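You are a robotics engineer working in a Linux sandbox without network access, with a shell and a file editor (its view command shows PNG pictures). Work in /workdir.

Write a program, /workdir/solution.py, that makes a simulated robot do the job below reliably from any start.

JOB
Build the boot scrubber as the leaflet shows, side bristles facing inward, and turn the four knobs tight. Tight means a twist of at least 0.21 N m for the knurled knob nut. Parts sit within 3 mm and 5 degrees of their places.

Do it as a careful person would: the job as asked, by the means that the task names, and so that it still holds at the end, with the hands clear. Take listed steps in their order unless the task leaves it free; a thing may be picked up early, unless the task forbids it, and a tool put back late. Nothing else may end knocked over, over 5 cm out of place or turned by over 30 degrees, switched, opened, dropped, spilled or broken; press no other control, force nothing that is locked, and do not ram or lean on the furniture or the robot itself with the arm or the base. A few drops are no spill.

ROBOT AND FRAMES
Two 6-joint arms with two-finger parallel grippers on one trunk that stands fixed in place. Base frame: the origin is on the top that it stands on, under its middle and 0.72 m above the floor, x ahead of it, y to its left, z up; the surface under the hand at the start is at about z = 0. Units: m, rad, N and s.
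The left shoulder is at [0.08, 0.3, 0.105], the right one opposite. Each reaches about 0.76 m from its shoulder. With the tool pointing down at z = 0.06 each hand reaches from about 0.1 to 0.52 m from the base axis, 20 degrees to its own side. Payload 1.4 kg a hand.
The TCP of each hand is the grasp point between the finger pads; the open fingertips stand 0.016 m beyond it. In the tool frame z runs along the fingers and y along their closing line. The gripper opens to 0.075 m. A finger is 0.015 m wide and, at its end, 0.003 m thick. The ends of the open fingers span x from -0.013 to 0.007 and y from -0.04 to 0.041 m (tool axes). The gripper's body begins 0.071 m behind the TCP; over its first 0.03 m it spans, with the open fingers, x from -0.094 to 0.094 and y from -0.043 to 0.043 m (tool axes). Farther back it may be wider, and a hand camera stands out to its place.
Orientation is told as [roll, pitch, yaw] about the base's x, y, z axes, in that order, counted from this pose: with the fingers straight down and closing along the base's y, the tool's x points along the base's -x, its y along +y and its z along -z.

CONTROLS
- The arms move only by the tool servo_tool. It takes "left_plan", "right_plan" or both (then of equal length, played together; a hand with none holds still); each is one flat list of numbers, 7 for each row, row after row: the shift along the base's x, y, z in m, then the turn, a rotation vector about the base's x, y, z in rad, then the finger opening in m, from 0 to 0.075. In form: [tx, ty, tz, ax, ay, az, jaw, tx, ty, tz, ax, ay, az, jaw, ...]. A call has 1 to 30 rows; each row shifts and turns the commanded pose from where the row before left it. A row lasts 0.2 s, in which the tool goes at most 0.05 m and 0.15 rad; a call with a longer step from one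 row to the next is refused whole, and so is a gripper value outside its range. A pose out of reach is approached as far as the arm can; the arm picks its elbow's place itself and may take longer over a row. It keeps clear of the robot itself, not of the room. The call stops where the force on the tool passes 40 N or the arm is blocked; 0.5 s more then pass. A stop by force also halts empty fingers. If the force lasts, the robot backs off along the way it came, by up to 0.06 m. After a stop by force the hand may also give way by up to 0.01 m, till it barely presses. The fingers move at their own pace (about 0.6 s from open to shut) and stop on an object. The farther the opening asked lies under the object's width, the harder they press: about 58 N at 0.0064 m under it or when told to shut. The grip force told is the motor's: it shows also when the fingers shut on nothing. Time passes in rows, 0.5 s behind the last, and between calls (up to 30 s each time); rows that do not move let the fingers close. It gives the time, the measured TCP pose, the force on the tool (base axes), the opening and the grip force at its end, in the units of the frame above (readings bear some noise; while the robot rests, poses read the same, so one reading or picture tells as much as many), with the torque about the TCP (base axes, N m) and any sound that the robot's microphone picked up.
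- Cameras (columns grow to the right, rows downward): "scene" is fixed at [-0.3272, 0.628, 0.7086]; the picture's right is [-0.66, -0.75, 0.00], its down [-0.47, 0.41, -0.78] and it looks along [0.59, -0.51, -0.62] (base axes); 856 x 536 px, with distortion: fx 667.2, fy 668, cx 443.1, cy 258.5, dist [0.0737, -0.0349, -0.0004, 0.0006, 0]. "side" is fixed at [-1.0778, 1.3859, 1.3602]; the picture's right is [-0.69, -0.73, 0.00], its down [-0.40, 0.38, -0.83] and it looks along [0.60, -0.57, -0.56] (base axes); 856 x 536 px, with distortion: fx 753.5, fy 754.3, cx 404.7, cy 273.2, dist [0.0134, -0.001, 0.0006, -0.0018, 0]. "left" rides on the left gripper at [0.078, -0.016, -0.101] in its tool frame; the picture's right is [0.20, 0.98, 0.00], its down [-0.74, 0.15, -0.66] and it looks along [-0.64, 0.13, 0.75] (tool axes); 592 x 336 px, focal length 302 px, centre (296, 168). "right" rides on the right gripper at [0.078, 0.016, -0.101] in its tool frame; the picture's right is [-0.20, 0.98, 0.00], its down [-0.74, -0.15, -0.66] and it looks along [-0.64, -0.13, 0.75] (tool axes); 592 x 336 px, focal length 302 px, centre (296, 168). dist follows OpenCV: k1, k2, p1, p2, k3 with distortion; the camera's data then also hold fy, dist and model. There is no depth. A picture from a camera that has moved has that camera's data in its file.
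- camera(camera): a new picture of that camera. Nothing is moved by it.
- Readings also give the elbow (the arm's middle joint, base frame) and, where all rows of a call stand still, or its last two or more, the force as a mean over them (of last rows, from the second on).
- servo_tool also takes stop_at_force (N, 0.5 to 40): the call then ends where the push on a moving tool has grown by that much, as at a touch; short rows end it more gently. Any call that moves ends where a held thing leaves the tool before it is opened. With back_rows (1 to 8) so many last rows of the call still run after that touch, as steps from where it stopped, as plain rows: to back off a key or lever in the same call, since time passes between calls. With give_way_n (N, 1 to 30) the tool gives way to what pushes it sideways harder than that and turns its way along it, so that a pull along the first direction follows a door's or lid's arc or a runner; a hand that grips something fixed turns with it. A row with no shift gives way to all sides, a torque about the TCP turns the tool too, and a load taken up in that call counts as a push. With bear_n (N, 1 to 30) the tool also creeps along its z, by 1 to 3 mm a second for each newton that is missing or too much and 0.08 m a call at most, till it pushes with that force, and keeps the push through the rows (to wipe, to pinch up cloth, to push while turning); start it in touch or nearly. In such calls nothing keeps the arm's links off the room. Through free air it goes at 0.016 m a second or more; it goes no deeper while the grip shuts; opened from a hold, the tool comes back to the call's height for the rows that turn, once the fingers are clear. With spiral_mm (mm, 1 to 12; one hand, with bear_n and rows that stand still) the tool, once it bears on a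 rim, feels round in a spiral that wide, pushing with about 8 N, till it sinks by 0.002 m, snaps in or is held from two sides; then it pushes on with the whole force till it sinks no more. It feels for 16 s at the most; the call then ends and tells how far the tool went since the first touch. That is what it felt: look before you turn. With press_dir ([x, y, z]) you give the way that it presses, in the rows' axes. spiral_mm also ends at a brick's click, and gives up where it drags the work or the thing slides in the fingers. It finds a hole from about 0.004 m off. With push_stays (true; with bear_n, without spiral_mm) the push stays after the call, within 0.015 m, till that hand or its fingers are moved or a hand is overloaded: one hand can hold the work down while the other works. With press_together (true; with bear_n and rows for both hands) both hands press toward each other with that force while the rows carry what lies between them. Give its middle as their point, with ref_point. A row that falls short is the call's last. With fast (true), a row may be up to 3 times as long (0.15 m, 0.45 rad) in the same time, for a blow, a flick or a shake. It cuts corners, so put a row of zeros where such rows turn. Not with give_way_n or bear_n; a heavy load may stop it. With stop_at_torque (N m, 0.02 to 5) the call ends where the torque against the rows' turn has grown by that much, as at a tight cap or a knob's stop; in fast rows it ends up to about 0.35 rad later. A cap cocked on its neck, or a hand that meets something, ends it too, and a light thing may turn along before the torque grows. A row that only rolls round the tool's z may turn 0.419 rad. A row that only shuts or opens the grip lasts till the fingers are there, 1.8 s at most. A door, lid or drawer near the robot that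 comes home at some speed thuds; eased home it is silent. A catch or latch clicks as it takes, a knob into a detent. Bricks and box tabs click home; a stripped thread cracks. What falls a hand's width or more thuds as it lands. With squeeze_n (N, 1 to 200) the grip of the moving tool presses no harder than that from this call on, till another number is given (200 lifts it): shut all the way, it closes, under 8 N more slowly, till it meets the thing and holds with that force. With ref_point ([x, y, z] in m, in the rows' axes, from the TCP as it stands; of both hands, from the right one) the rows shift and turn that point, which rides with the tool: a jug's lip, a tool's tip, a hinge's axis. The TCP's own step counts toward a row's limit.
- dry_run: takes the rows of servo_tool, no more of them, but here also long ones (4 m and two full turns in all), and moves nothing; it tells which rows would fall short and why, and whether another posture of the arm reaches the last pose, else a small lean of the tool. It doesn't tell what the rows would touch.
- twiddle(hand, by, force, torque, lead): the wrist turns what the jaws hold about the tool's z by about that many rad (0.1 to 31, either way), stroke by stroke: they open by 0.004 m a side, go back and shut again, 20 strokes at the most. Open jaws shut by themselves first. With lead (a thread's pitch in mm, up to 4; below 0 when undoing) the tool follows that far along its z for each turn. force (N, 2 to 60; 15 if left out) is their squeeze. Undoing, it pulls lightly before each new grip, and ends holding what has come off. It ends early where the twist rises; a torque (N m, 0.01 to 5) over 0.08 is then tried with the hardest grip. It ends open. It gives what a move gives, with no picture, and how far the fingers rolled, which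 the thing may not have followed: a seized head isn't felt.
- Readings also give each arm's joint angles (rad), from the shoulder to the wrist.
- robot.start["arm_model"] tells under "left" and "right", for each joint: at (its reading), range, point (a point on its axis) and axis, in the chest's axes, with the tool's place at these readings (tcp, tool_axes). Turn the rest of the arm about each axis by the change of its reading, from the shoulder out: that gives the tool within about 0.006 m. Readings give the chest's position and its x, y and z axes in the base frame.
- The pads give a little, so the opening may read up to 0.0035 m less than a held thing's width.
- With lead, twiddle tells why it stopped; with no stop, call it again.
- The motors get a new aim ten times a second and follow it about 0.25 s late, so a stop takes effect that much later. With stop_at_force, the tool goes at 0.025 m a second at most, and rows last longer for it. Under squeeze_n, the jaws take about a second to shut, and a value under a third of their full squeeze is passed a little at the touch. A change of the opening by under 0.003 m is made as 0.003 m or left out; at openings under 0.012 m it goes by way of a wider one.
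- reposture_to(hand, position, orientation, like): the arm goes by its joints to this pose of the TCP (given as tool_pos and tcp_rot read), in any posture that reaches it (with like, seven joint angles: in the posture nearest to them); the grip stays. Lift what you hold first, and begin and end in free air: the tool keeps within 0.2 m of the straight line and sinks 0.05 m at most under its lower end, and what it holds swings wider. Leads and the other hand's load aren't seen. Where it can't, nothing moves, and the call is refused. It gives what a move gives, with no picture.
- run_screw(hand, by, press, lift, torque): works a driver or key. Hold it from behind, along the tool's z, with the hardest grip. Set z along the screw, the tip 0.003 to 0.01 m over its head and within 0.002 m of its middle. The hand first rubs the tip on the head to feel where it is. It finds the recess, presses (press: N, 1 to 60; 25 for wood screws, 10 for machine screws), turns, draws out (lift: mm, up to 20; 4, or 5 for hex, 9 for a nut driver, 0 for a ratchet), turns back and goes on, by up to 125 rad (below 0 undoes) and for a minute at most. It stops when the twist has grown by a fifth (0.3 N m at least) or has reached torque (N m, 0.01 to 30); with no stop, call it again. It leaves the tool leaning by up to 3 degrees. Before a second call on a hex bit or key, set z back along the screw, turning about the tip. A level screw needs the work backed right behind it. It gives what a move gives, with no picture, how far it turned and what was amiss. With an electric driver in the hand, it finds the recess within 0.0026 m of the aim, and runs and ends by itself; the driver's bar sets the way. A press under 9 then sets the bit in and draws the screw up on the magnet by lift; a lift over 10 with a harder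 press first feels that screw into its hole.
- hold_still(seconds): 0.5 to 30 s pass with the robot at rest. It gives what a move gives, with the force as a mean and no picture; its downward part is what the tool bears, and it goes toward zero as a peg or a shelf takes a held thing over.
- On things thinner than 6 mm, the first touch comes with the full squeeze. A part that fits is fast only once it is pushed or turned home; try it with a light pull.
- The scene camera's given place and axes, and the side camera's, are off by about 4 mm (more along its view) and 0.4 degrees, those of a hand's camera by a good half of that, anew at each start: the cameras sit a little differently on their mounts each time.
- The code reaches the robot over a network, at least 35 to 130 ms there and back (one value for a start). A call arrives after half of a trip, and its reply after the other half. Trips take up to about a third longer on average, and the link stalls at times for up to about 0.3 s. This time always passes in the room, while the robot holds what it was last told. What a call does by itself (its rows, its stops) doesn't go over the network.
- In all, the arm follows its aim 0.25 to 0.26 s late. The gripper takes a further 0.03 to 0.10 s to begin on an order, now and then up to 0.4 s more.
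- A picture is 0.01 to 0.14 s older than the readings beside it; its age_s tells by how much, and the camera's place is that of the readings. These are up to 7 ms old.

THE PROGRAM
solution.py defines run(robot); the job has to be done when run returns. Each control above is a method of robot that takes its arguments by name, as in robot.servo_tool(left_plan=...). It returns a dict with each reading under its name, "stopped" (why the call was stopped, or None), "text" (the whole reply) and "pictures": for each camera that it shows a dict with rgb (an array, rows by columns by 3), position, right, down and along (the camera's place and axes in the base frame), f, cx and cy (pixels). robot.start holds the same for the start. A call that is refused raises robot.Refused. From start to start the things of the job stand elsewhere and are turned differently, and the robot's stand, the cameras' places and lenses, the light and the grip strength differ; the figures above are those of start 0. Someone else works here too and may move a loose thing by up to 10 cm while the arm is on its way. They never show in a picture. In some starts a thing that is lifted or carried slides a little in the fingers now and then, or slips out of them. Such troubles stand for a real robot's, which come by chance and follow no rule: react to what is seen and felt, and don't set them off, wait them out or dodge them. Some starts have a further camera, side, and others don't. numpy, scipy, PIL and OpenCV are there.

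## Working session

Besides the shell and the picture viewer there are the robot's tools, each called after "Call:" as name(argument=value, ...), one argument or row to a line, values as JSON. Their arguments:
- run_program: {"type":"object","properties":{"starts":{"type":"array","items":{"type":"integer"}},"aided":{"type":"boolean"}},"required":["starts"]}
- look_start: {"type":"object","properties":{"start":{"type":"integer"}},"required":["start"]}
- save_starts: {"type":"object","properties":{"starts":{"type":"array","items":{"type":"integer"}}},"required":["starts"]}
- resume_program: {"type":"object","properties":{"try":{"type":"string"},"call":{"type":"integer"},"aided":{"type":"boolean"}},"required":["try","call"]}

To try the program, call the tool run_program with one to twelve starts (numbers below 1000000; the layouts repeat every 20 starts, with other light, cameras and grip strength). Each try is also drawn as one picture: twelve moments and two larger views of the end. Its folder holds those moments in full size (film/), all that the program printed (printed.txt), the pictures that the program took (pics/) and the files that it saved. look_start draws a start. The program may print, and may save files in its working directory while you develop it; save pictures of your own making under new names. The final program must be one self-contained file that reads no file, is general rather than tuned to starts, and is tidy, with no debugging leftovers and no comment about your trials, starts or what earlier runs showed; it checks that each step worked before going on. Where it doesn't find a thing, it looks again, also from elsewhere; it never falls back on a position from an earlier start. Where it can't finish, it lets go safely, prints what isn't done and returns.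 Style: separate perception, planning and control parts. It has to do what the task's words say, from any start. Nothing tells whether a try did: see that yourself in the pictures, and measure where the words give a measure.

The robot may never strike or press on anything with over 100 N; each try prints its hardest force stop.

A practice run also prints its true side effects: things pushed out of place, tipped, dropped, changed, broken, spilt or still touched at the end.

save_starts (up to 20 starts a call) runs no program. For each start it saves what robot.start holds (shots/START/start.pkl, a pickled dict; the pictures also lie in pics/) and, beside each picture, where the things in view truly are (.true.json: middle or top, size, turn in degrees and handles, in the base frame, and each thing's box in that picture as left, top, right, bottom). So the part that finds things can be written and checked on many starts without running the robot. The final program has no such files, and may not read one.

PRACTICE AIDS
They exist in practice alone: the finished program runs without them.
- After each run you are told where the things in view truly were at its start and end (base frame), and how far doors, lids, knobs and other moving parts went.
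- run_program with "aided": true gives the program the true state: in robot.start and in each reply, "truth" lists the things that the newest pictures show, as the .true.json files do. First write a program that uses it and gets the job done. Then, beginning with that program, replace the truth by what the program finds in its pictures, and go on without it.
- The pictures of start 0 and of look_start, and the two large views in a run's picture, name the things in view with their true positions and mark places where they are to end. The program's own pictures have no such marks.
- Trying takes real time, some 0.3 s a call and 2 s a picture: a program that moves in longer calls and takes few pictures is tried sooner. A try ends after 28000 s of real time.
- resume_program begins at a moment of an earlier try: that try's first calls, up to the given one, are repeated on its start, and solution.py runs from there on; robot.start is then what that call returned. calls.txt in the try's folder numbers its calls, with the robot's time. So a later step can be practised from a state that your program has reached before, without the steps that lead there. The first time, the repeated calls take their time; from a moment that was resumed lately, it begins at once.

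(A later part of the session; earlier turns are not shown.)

View /workdir/v/scenes2.png

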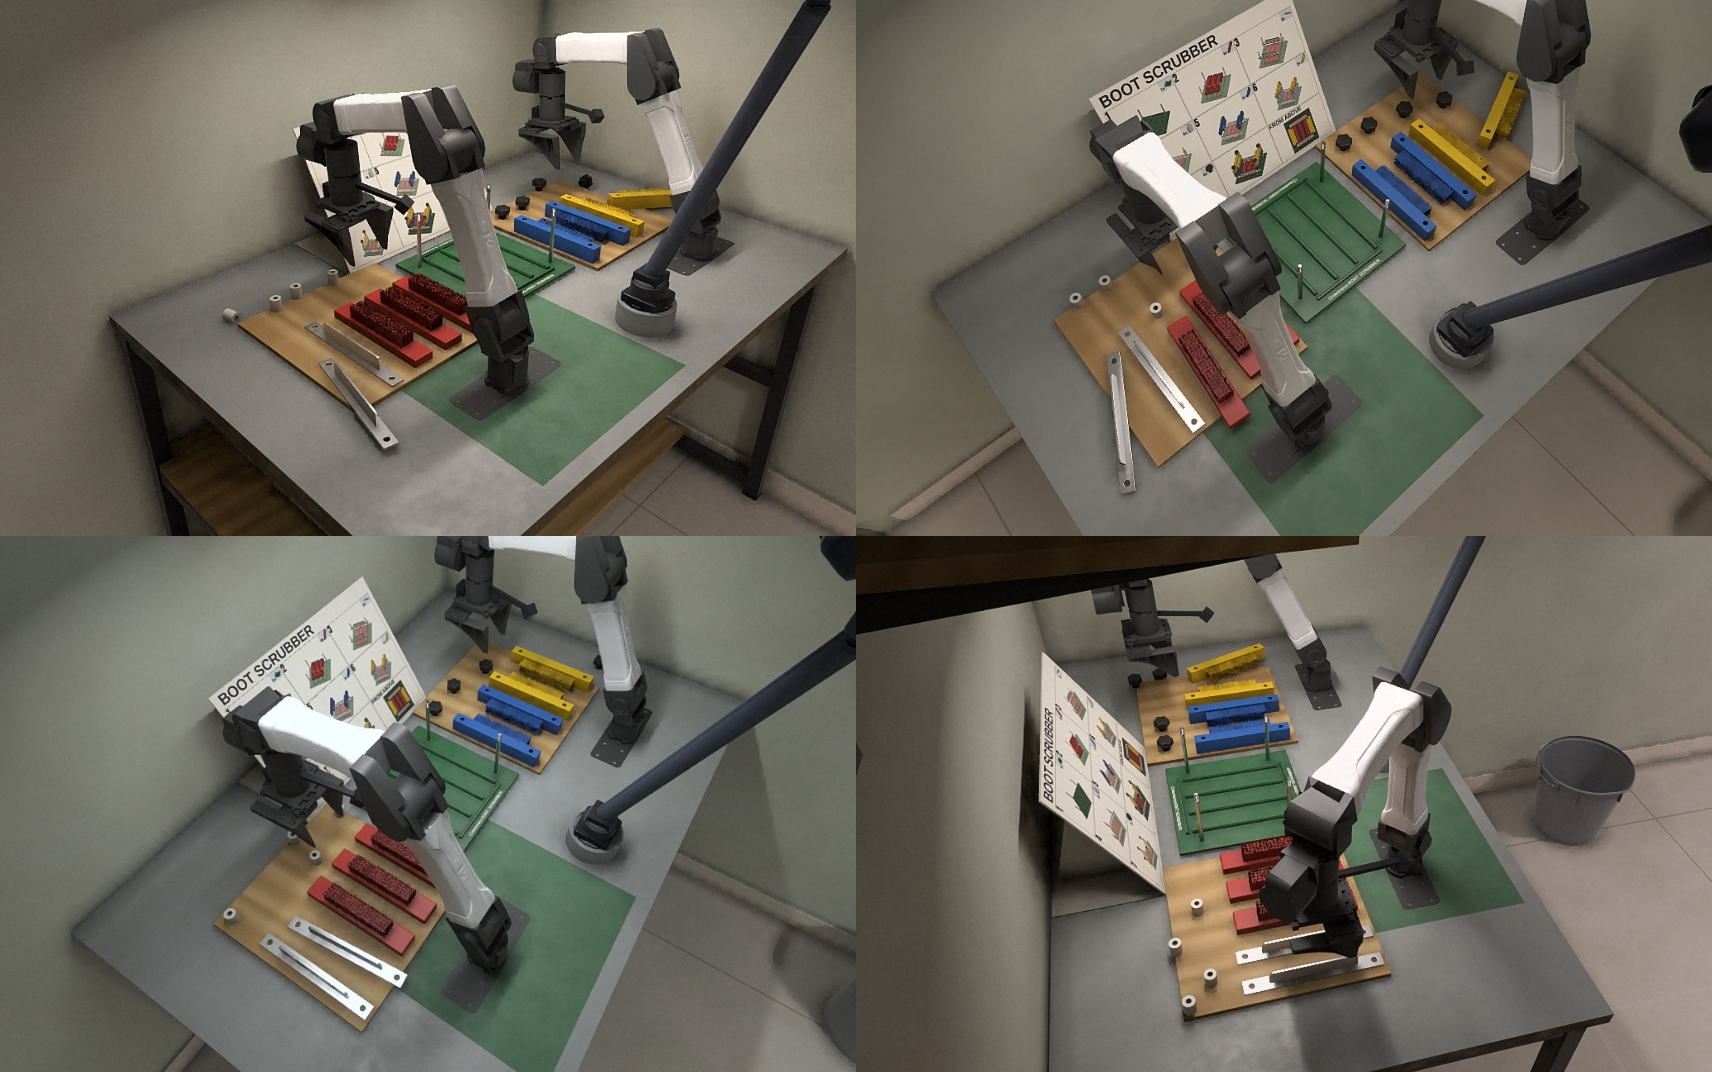

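View /workdir/v/scenes3.png

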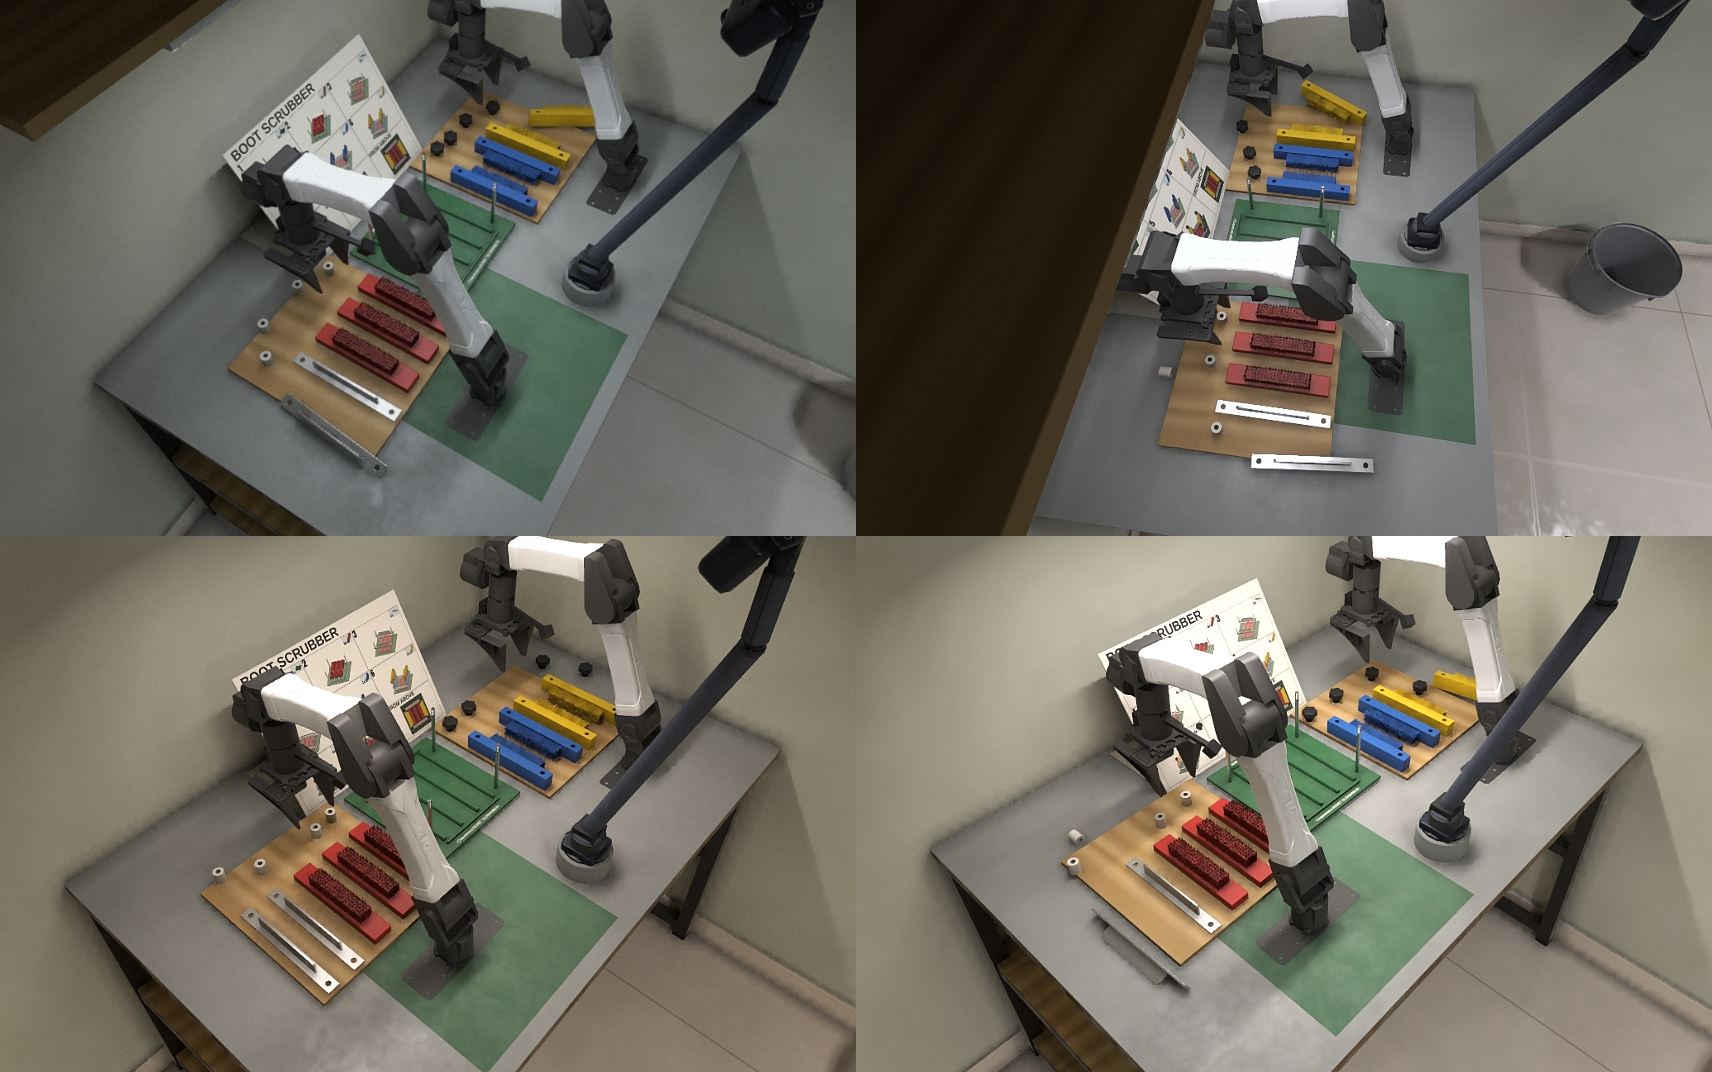

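View /workdir/v/scenes4.png

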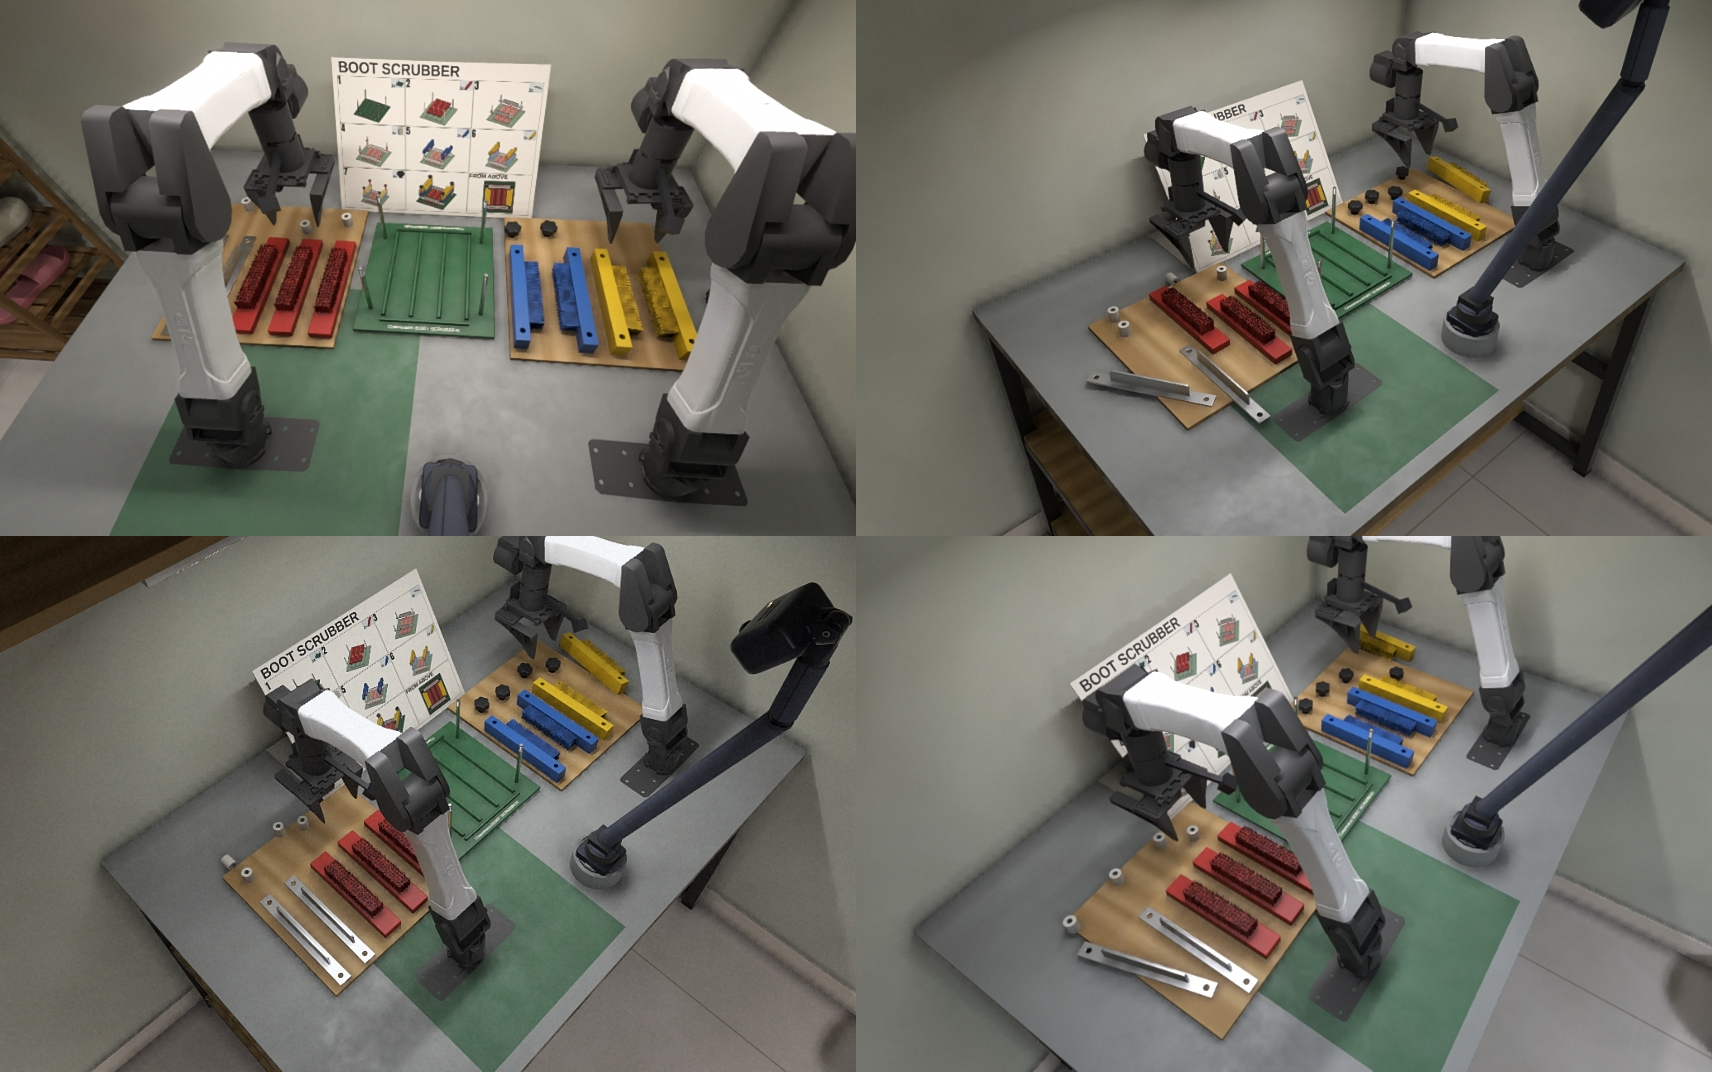

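```bash
cd /workdir; python3 -c "
import cv2
im=cv2.imread('shots/16/pics/000_scene.png')
cv2.imwrite('v/a.png',cv2.resize(im[50:350,320:560],None,fx=4,fy=4,interpolation=cv2.INTER_CUBIC))
"
```

```text
(no output)
```

View /workdir/v/a.png

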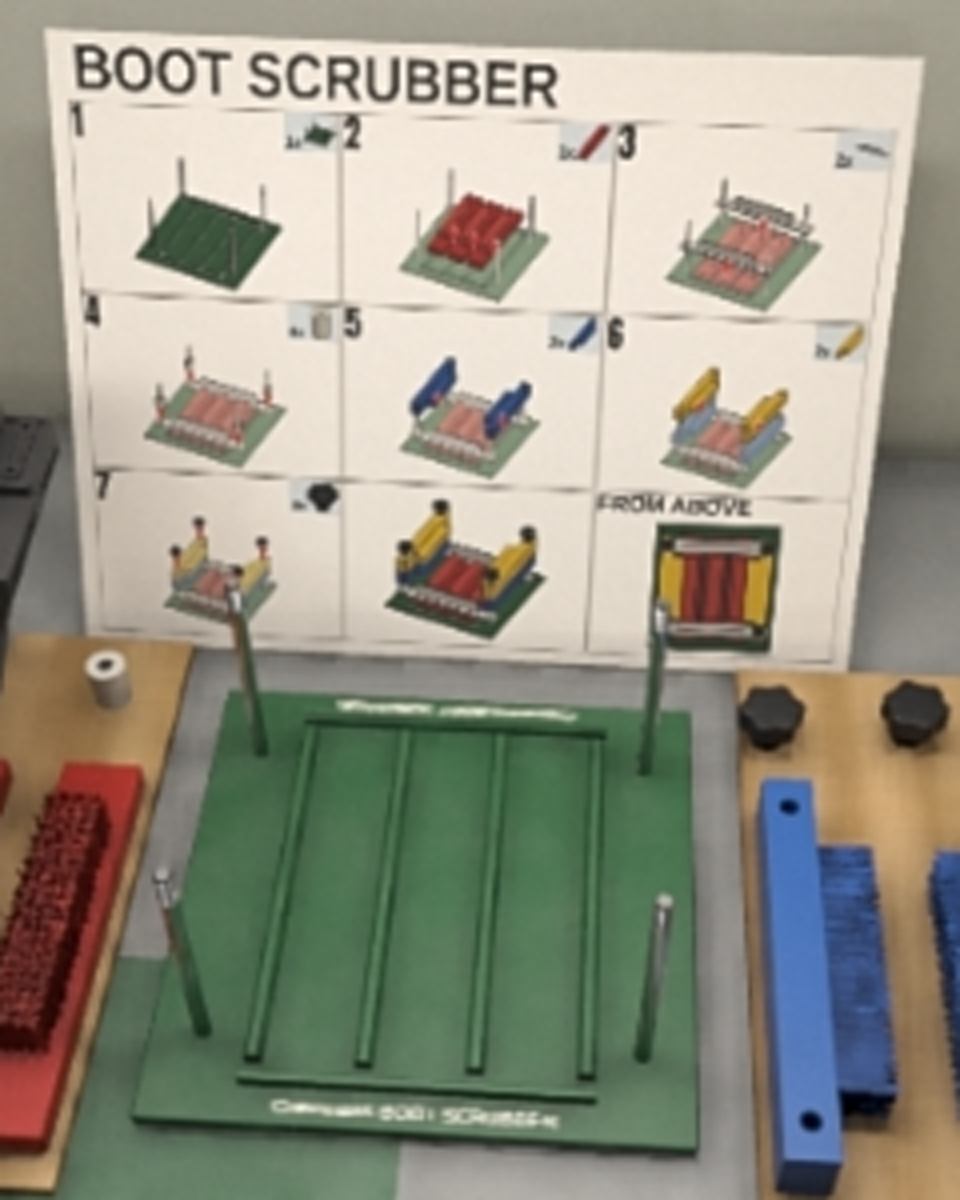

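Call:
look_start(
  start=16,
)

```text
clock: 0.0
left_tool_pos: [0.3971, 0.2968, 0.1238]
left_tcp_rot: [-0.003, 0.023, 0.0]
left_wrist_force: [-0.2, 0.3, -0.1]
left_wrist_torque: [-0.03, 0.0, 0.0]
left_opening: 0.0749
left_finger_force: 0.2
left_joint angles: [0.007, 0.452, 0.0, 1.278, 1.435, 1.567, 0.007]
left_elbow: [0.1951, 0.2991, 0.3429]
right_tool_pos: [0.3975, -0.2976, 0.1204]
right_tcp_rot: [0.002, 0.031, -0.003]
right_wrist_force: [-0.2, 0.5, -0.6]
right_wrist_torque: [0.04, -0.03, 0.01]
right_opening: 0.0749
right_finger_force: 0.1
right_joint angles: [0.005, 0.461, 0.0, 1.279, 1.431, 1.569, 0.009]
right_elbow: [0.1968, -0.299, 0.3421]
chest position: [0.0, -0.0001, 0.1052]
chest axes: [[1.0, 0.0, 0.0], [0.0, 1.0, 0.0], [0.0, 0.0, 1.0]]
head pan, tilt: [0.058, 0.899]
pictures: runs/002_start16/pics/000_scene.png, runs/002_start16/pics/000_right.png, runs/002_start16/pics/000_left.png, runs/002_start16/pics/000_side.png
```

View /workdir/runs/002_start16/pics/000_scene.png

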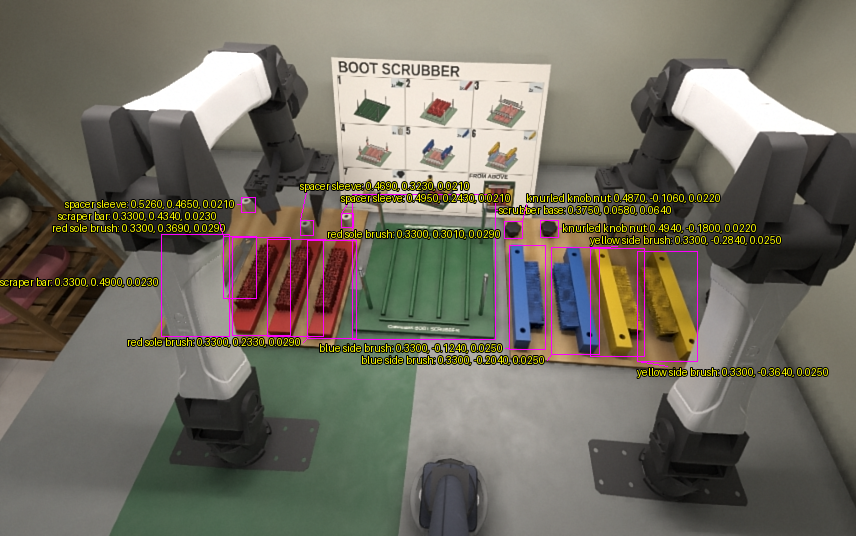

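```bash
cd /workdir; ls -R runs; python3 -c "
import json,glob,pickle
for s in range(20):
    d=pickle.load(open(f'shots/{s}/start.pkl','rb'))
    print(s,[k for k in d if 'head' in k], d['pictures']['scene']['f'], d['pictures']['side']['position'], d['pictures']['left']['f'], d['pictures']['left']['rgb'].shape, d['pictures']['scene']['rgb'].shape, d['pictures']['scene'].get('model'), d['left_tcp_rot'])
    kn=set()
    for f in glob.glob(f'shots/{s}/pics/*.true.json'):
        for t in json.load(open(f))['things']:
            if 'knob' in t['name']: kn.add(tuple(t['centre']))
    print(kn)
"
```

```text
runs:
002_start16

runs/002_start16:
pics

runs/002_start16/pics:
000_left.json
000_left.png
000_right.json
000_right.png
000_scene.json
000_scene.png
000_side.json
000_side.png
0 [] 667.2 [-1.0778  1.3859  1.3602] 301.6 (336, 592, 3) (536, 856, 3) radial [-0.003, 0.021, 0.0]
{(0.445, -0.132, 0.022), (0.445, -0.202, 0.022)}
1 [] 506.8 [-0.0439  0.0967  1.1353] 301.6 (336, 592, 3) (536, 856, 3) radial [-0.002, 0.035, 0.0]
{(0.435, -0.15, 0.022), (0.445, -0.202, 0.022)}
2 [] 511.3 [-0.1775  0.2365  1.4328] 301.6 (336, 592, 3) (536, 856, 3) radial [-0.004, 0.024, 0.0]
{(0.423, -0.119, 0.022), (0.445, -0.202, 0.022)}
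3 [] 731.4 [0.0492 0.6065 0.958 ] 301.6 (336, 592, 3) (536, 856, 3) radial [-0.003, 0.024, 0.0]
{(0.452, -0.104, 0.022), (0.445, -0.202, 0.022)}
4 [] 731.4 [-0.0369  0.0534  1.1715] 301.6 (336, 592, 3) (536, 856, 3) radial [-0.003, 0.017, 0.0]
{(0.43, -0.152, 0.022), (0.445, -0.202, 0.022)}
5 [] 594.9 [-0.6592  0.9434  0.534 ] 301.6 (336, 592, 3) (536, 856, 3) radial [-0.004, 0.017, 0.0]
{(0.44, -0.191, 0.022), (0.445, -0.132, 0.022)}
6 [] 662.6 [-0.0077  0.1008  1.1642] 301.6 (336, 592, 3) (536, 856, 3) radial [-0.005, 0.021, 0.0]
{(0.437, -0.106, 0.022), (0.445, -0.202, 0.022)}
7 [] 731.4 [-0.6317  2.0181  0.8704] 301.6 (336, 592, 3) (536, 856, 3) radial [-0.002, 0.025, 0.002]
{(0.428, -0.136, 0.022), (0.428, -0.206, 0.022)}
8 [] 731.4 [-0.0791  0.9749  1.1312] 301.6 (336, 592, 3) (536, 856, 3) radial [-0.005, 0.026, -0.002]
{(0.445, -0.132, 0.022), (0.445, -0.202, 0.022)}
9 [] 630.3 [0.0894 0.0948 1.5719] 301.6 (336, 592, 3) (536, 856, 3) radial [-0.004, 0.024, 0.0]
{(0.445, -0.132, 0.022), (0.445, -0.202, 0.022)}
10 [] 547.6 [-0.2065  0.2055  1.4564] 301.6 (336, 592, 3) (536, 856, 3) radial [-0.003, 0.017, 0.0]
{(0.442, -0.117, 0.022), (0.445, -0.202, 0.022)}
11 [] 713.2 [-0.4725  1.1383  0.4409] 301.6 (336, 592, 3) (536, 856, 3) radial [0.009, 0.005, 0.0]
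{(0.445, -0.132, 0.022), (0.445, -0.202, 0.022)}
12 [] 707.5 [-0.1252  0.1889  1.4825] 301.6 (336, 592, 3) (536, 856, 3) radial [-0.003, 0.019, 0.0]
{(0.45, -0.158, 0.022), (0.441, -0.204, 0.022)}
13 [] 475.8 [-0.2241  0.0653  1.4317] 301.6 (336, 592, 3) (536, 856, 3) radial [-0.003, 0.017, 0.0]
{(0.421, -0.141, 0.022), (0.445, -0.202, 0.022)}
14 [] 731.4 [-0.1622 -0.3819  1.4362] 301.6 (336, 592, 3) (536, 856, 3) radial [-0.004, 0.019, 0.0]
{(0.432, -0.121, 0.022), (0.435, -0.19, 0.022)}
15 [] 731.4 [-0.4697  0.7289  0.3478] 301.6 (336, 592, 3) (536, 856, 3) radial [-0.002, 0.033, 0.0]
{(0.434, -0.109, 0.022), (0.438, -0.205, 0.022)}
16 ['head pan, tilt'] 398.2 [-0.253   0.6017  0.7493] 301.6 (336, 592, 3) (536, 856, 3) radial [-0.003, 0.023, 0.0]
{(0.487, -0.106, 0.022), (0.494, -0.18, 0.022)}
17 [] 731.4 [-0.1241  0.1371  1.1407] 301.6 (336, 592, 3) (536, 856, 3) radial [-0.004, 0.021, -0.002]
{(0.445, -0.202, 0.022), (0.438, -0.139, 0.022)}
18 [] 731.4 [-0.161   0.1276  1.4806] 301.6 (336, 592, 3) (536, 856, 3) radial [-0.004, 0.03, 0.0]
{(0.428, -0.139, 0.022), (0.42, -0.2, 0.022)}
19 [] 563.8 [-0.4309  1.1613  0.3851] 301.6 (336, 592, 3) (536, 856, 3) radial [-0.005, 0.023, -0.002]
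{(0.445, -0.132, 0.022), (0.445, -0.202, 0.022)}
```

```bash
cd /workdir; cat > solution.py <<'EOF'
import numpy as np, time, os, sys
from scipy.spatial.transform import Rotation as Rot
def plan(dp, rv, jaw, n=None):
    dp=np.array(dp,float); rv=np.array(rv,float)
    n=n or max(1,int(np.ceil(max(np.linalg.norm(dp)/0.04,np.linalg.norm(rv)/0.14))))
    return [float(v) for _ in range(n) for v in (*(dp/n),*(rv/n),jaw)]
def show(r,tag):
    print('---',tag, r['stopped'], list(r.get('pictures',{})), 'real',time.time()%10000)
    print(r['text'])
def run(robot):
    print(sys.version, os.getcwd(), os.cpu_count(), [m for m in dir(robot) if not m.startswith('_')])
    print(list(robot.start))
    print(robot.start.get('truth'))
    r=robot.servo_tool(left_plan=plan([0,0,0.12],[0,0,0],0.075)); show(r,'up')
    r=robot.servo_tool(left_plan=plan([0,0,0],[0,0,0],0.075,2)); show(r,'still')
    r=robot.servo_tool(left_plan=plan([0,0,0],[0,0,0],0.075,2)); show(r,'still')
    r=robot.servo_tool(left_plan=plan([-0.03,-0.23,0.0],[0,0,0],0.075)); show(r,'over')
    r=robot.camera(camera='left'); show(r,'cam'); print(list(r)); print(r.get('truth'))
    r=robot.servo_tool(left_plan=plan([0.07,0,0.02],[0,-0.25,0],0.075)); show(r,'leaf')
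    r=robot.camera(camera='left'); show(r,'cam')
    r=robot.camera(camera='scene'); show(r,'cam')
    r=robot.servo_tool(left_plan=plan([-0.13,0,0.0],[0,0.6,0],0.0)); show(r,'base')
    r=robot.camera(camera='left'); show(r,'cam')
    r=robot.camera(camera='side'); show(r,'cam')
    r=robot.dry_run(left_plan=[0,-0.3,0,0,0,0,0.0]); show(r,'dry')
    r=robot.hold_still(seconds=0.5); show(r,'hold')
EOF
```

```text
(no output)
```

Call:
run_program(
  starts=[16],
  aided=true,
)

```text
start 16: the program ran to its end; ended at 8 s after 13 calls; force stops 0; side effects: none; picture: runs/003_start16/film.png
truly, at the start (base frame, m): scrubber base middle [0.375, 0.058, 0.064], turned -90.0 degrees; red sole brush middle [0.33, 0.233, 0.029], turned -90.0 degrees; red sole brush middle [0.33, 0.301, 0.029], turned -90.0 degrees; red sole brush middle [0.33, 0.369, 0.029], turned -90.0 degrees; scraper bar middle [0.33, 0.434, 0.023], turned 0.0 degrees; scraper bar middle [0.33, 0.49, 0.023], turned 0.0 degrees; spacer sleeve middle [0.495, 0.243, 0.021], turned -90.0 degrees; spacer sleeve middle [0.526, 0.465, 0.021], turned -115.0 degrees; spacer sleeve middle [0.469, 0.323, 0.021], turned 144.0 degrees; spacer sleeve middle [0.533, 0.315, 0.021], turned -2.0 degrees; blue side brush middle [0.33, -0.124, 0.025], turned -90.0 degrees; blue side brush middle [0.33, -0.204, 0.025], turned 90.0 degrees; yellow side brush middle [0.33, -0.284, 0.025], turned -90.0 degrees; yellow side brush middle [0.33, -0.364, 0.025], turned 90.0 degrees; knurled knob nut middle [0.487, -0.106, 0.022], turned -54.0 degrees; knurled knob nut middle [0.494, -0.18, 0.022], turned -75.0 degrees
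truly, at the end (base frame, m): scrubber base middle [0.375, 0.058, 0.064], turned -90.0 degrees; red sole brush middle [0.33, 0.233, 0.029], turned -90.0 degrees; red sole brush middle [0.33, 0.301, 0.029], turned -90.0 degrees; red sole brush middle [0.33, 0.369, 0.029], turned -90.0 degrees; scraper bar middle [0.33, 0.434, 0.023], turned 0.0 degrees; scraper bar middle [0.33, 0.49, 0.023], turned 0.0 degrees; spacer sleeve middle [0.495, 0.243, 0.021], turned -90.0 degrees; spacer sleeve middle [0.526, 0.465, 0.021], turned -115.0 degrees; spacer sleeve middle [0.469, 0.323, 0.021], turned 144.0 degrees; spacer sleeve middle [0.533, 0.315, 0.021], turned -2.0 degrees; blue side brush middle [0.33, -0.124, 0.025], turned -90.0 degrees; blue side brush middle [0.33, -0.204, 0.025], turned 90.0 degrees; yellow side brush middle [0.33, -0.284, 0.025], turned -90.0 degrees; yellow side brush middle [0.33, -0.364, 0.025], turned 90.0 degrees; knurled knob nut middle [0.487, -0.106, 0.022], turned -54.0 degrees; knurled knob nut middle [0.494, -0.18, 0.022], turned -75.0 degrees
ht_elbow: [0.1968, -0.299, 0.3421]
left joints allow a turn about the tool's z of: [2.443, -1.571]
chest position: [0.0, -0.0001, 0.1052]
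chest axes: [[1.0, 0.0, 0.0], [0.0, 1.0, 0.0], [0.0, 0.0, 1.0]]
head pan, tilt: [0.058, 0.899]
--- cam None ['left'] real 5456.034067869186
taken
--- cam None ['scene'] real 5457.374573230743
taken
--- base None [] real 5458.943607091904
clock: 6.7
left_tool_pos: [0.4243, 0.1351, 0.1661]
left_tcp_rot: [-0.006, -0.161, -0.002]
left_wrist_force: [0.2, 0.2, -0.8]
left_wrist_torque: [-0.02, -0.01, 0.02]
left_opening: 0.0
left_finger_force: 44.8
left_joint angles: [0.407, 0.59, 0.0, 0.873, 1.531, 1.628, 0.4]
left_elbow: [0.2131, 0.234, 0.324]
left hand out of reach, approached as far as the arm can: row 1 (row 1: joint 4 at its end (1 is at the shoulder); short by 0.008 m and 0.052 rad)
right_tool_pos: [0.3975, -0.2975, 0.1204]
right_tcp_rot: [0.002, 0.031, -0.003]
right_wrist_force: [-0.1, 0.4, 0.6]
right_wrist_torque: [0.01, 0.02, 0.02]
right_opening: 0.0749
right_finger_force: 0.1
right_joint angles: [0.005, 0.461, 0.0, 1.281, 1.431, 1.569, 0.009]
right_elbow: [0.1968, -0.299, 0.3421]
left joints allow a turn about the tool's z of: [2.443, -1.571]
chest position: [0.0, -0.0001, 0.1052]
chest axes: [[1.0, 0.0, 0.0], [0.0, 1.0, 0.0], [0.0, 0.0, 1.0]]
head pan, tilt: [0.058, 0.899]
--- cam None ['left'] real 5459.715517997742
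taken
--- cam None ['side'] real 5461.044009208679
taken
--- dry None [] real 5461.34278178215
left hand would fall short: row 1 (row 1: joint 4 at its end (1 is at the shoulder); short by 0.288 m and 0.0 rad; no clear posture reaches the last pose from here)
--- hold None [] real 5462.4957439899445
clock: 8.0
left_tool_pos: [0.4243, 0.1351, 0.1661]
left_tcp_rot: [-0.006, -0.161, -0.002]
left_wrist_force: [0.9, -0.5, -0.2]
left_mean force: [0.14, -0.19, 0.04]
left_wrist_torque: [-0.01, 0.0, 0.0]
left_opening: 0.0
left_finger_force: 44.5
left_joint angles: [0.407, 0.59, 0.0, 0.873, 1.531, 1.628, 0.4]
left_elbow: [0.2131, 0.234, 0.324]
right_tool_pos: [0.3975, -0.2975, 0.1204]
right_tcp_rot: [0.002, 0.031, -0.003]
right_wrist_force: [0.2, 0.5, 0.2]
right_mean force: [0.19, -0.04, 0.07]
right_wrist_torque: [0.03, 0.02, -0.04]
right_opening: 0.0749
right_finger_force: 0.0
right_joint angles: [0.005, 0.461, 0.0, 1.281, 1.431, 1.569, 0.009]
right_elbow: [0.1968, -0.299, 0.3421]
chest position: [0.0, -0.0001, 0.1052]
chest axes: [[1.0, 0.0, 0.0], [0.0, 1.0, 0.0], [0.0, 0.0, 1.0]]
head pan, tilt: [0.058, 0.899]
```

```bash
cd /workdir/runs/003_start16; ls . pics film; cat calls.txt; grep -v -E "^(right_|chest|head)" printed.txt | cut -c1-400 | head -90
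```

```text
.:
calls.txt
film
film.png
pics
printed.txt
solution.py

film:
00_0s.png
01_0s.png
02_5s.png
03_5s.png
04_5s.png
05_5s.png
06_5s.png
07_5s.png
08_5s.png
09_5s.png
10_8s.png
11_8s.png

pics:
000_left.json
000_left.png
000_right.json
000_right.png
000_scene.json
000_scene.png
000_side.json
000_side.png
005_left.json
005_left.png
008_left.json
008_left.png
009_scene.json
009_scene.png
011_left.json
011_left.png
012_side.json
012_side.png
1 0.8 s servo_tool
2 1.8 s servo_tool
3 2.7 s servo_tool
4 4.3 s servo_tool
5 4.4 s camera
6 5.3 s servo_tool
7 5.4 s camera
8 5.4 s camera
9 6.7 s servo_tool
10 6.8 s camera
11 6.8 s camera
12 6.9 s dry_run
13 8.0 s hold_still
3.13.15 (main, Aug  5 2026, 12:25:43) [GCC 15.3.0] /workdir/runs/003_start16 2 ['Refused', 'start']
['stopped', 'text', 'clock', 'left_tool_pos', 'left_tcp_rot', 'left_wrist_force', 'left_wrist_torque', 'left_opening', 'left_finger_force', 'left_joint angles', 'left_elbow', 'right_tool_pos', 'right_tcp_rot', 'right_wrist_force', 'right_wrist_torque', 'right_opening', 'right_finger_force', 'right_joint angles', 'right_elbow', 'chest position', 'chest axes', 'head pan, tilt', 'truth', 'pictures', 
[{'name': 'scrubber base', 'centre': [0.375, 0.058, 0.064], 'size': [0.25, 0.26, 0.128], 'yaw': -90.0, 'tilt': 0, 'foot_top_z': [0.0, 0.129]}, {'name': 'red sole brush', 'centre': [0.33, 0.233, 0.029], 'size': [0.04, 0.21, 0.04], 'yaw': -90.0, 'tilt': 0, 'foot_top_z': [0.009, 0.049]}, {'name': 'red sole brush', 'centre': [0.33, 0.301, 0.029], 'size': [0.04, 0.21, 0.04], 'yaw': -90.0, 'tilt': 0, 'f
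--- up None [] real 5448.001509666443
clock: 0.8
left_tool_pos: [0.3969, 0.296, 0.1488]
left_tcp_rot: [-0.004, 0.016, -0.002]
left_wrist_force: [-1.3, 0.2, -0.5]
left_wrist_torque: [-0.02, -0.02, -0.06]
left_opening: 0.0749
left_finger_force: 0.1
left_joint angles: [0.009, 0.459, 0.0, 1.166, 1.532, 1.567, 0.007]
left_elbow: [0.1971, 0.299, 0.3421]
left hand out of reach, approached as far as the arm can: row 1 (row 1: joint 4 at its end (1 is at the shoulder); short by 0.016 m and 0.0 rad)
left joints allow a turn about the tool's z of: [2.094, -2.094]
--- still None [] real 5449.110097646713
clock: 1.8
left_tool_pos: [0.397, 0.296, 0.1487]
left_tcp_rot: [-0.004, 0.016, -0.002]
left_wrist_force: [-0.9, -0.3, -0.2]
left_mean force: [-1.22, 0.05, -0.46]
left_wrist_torque: [-0.03, -0.01, 0.0]
left_opening: 0.0749
left_finger_force: 0.0
left_joint angles: [0.009, 0.459, 0.0, 1.166, 1.532, 1.567, 0.007]
left_elbow: [0.1971, 0.299, 0.3421]
left joints allow a turn about the tool's z of: [2.094, -2.094]
--- still None [] real 5450.282675027847
clock: 2.7
left_tool_pos: [0.397, 0.296, 0.1487]
left_tcp_rot: [-0.004, 0.016, -0.002]
left_wrist_force: [-1.3, 1.0, -1.2]
left_mean force: [-0.79, -0.1, -0.43]
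left_wrist_torque: [0.02, -0.02, -0.02]
left_opening: 0.0749
left_finger_force: 0.1
left_joint angles: [0.009, 0.459, 0.0, 1.166, 1.532, 1.567, 0.007]
left_elbow: [0.1971, 0.299, 0.3421]
left joints allow a turn about the tool's z of: [2.094, -2.094]
--- over None [] real 5452.343957901001
clock: 4.3
left_tool_pos: [0.3718, 0.1334, 0.1442]
left_tcp_rot: [-0.007, 0.016, -0.003]
left_wrist_force: [-2.7, 0.4, -1.1]
left_wrist_torque: [-0.05, -0.01, -0.01]
left_opening: 0.0749
left_finger_force: 0.0
left_joint angles: [0.433, 0.504, 0.0, 1.115, 1.532, 1.559, 0.429]
left_elbow: [0.1941, 0.2381, 0.336]
left hand out of reach, approached as far as the arm can: row 5 (row 5: joint 4 at its end (1 is at the shoulder); short by 0.029 m and 0.0 rad)
left joints allow a turn about the tool's z of: [2.618, -1.571]
--- cam None ['left'] real 5453.21488404274
taken
['stopped', 'text', 'taken', 'truth', 'pictures']
[{'name': 'scrubber base', 'centre': [0.375, 0.058, 0.064], 'size': [0.25, 0.26, 0.128], 'yaw': -90.0, 'tilt': 0, 'foot_top_z': [0.0, 0.129]}, {'name': 'red sole brush', 'centre': [0.33, 0.233, 0.029], 'size': [0.04, 0.21, 0.04], 'yaw': -90.0, 'tilt': 0, 'foot_top_z': [0.009, 0.049]}, {'name': 'red sole brush', 'centre': [0.33, 0.301, 0.029], 'size': [0.04, 0.21, 0.04], 'yaw': -90.0, 'tilt': 0, 'f
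--- leaf None [] real 5454.63815331459
clock: 5.3
left_tool_pos: [0.4412, 0.1339, 0.1675]
left_tcp_rot: [-0.012, -0.232, -0.002]
left_wrist_force: [-7.3, 4.1, -5.2]
left_wrist_torque: [-0.07, -0.02, 0.02]
left_opening: 0.0749
left_finger_force: 0.1
left_joint angles: [0.403, 0.59, 0.0, 0.867, 1.466, 1.649, 0.391]
left_elbow: [0.213, 0.235, 0.3241]
left joints allow a turn about the tool's z of: [2.443, -1.571]
--- cam None ['left'] real 5456.034067869186
taken
--- cam None ['scene'] real 5457.374573230743
taken
--- base None [] real 5458.943607091904
clock: 6.7
left_tool_pos: [0.4243, 0.1351, 0.1661]
left_tcp_rot: [-0.006, -0.161, -0.002]
left_wrist_force: [0.2, 0.2, -0.8]
left_wrist_torque: [-0.02, -0.01, 0.02]
left_opening: 0.0
left_finger_force: 44.8
left_joint angles: [0.407, 0.59, 0.0, 0.873, 1.531, 1.628, 0.4]
left_elbow: [0.2131, 0.234, 0.324]
left hand out of reach, approached as far as the arm can: row 1 (row 1: joint 4 at its end (1 is at the shoulder); short by 0.008 m and 0.052 rad)
left joints allow a turn about the tool's z of: [2.443, -1.571]
--- cam None ['left'] real 5459.715517997742
taken
--- cam None ['side'] real 5461.044009208679
taken
--- dry None [] real 5461.34278178215
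left hand would fall short: row 1 (row 1: joint 4 at its end (1 is at the shoulder); short by 0.288 m and 0.0 rad; no clear posture reaches the last pose from here)
--- hold None [] real 5462.4957439899445
clock: 8.0
```

```bash
cd /workdir; python3 -c "
import cv2, numpy as np
p='runs/003_start16/pics/'
a=[cv2.resize(cv2.imread(p+n),None,fx=2.5,fy=2.5,interpolation=cv2.INTER_CUBIC) for n in ['008_left.png','011_left.png']]
cv2.imwrite('v/a.png',np.vstack(a))
"
```

```text
(no output)
```

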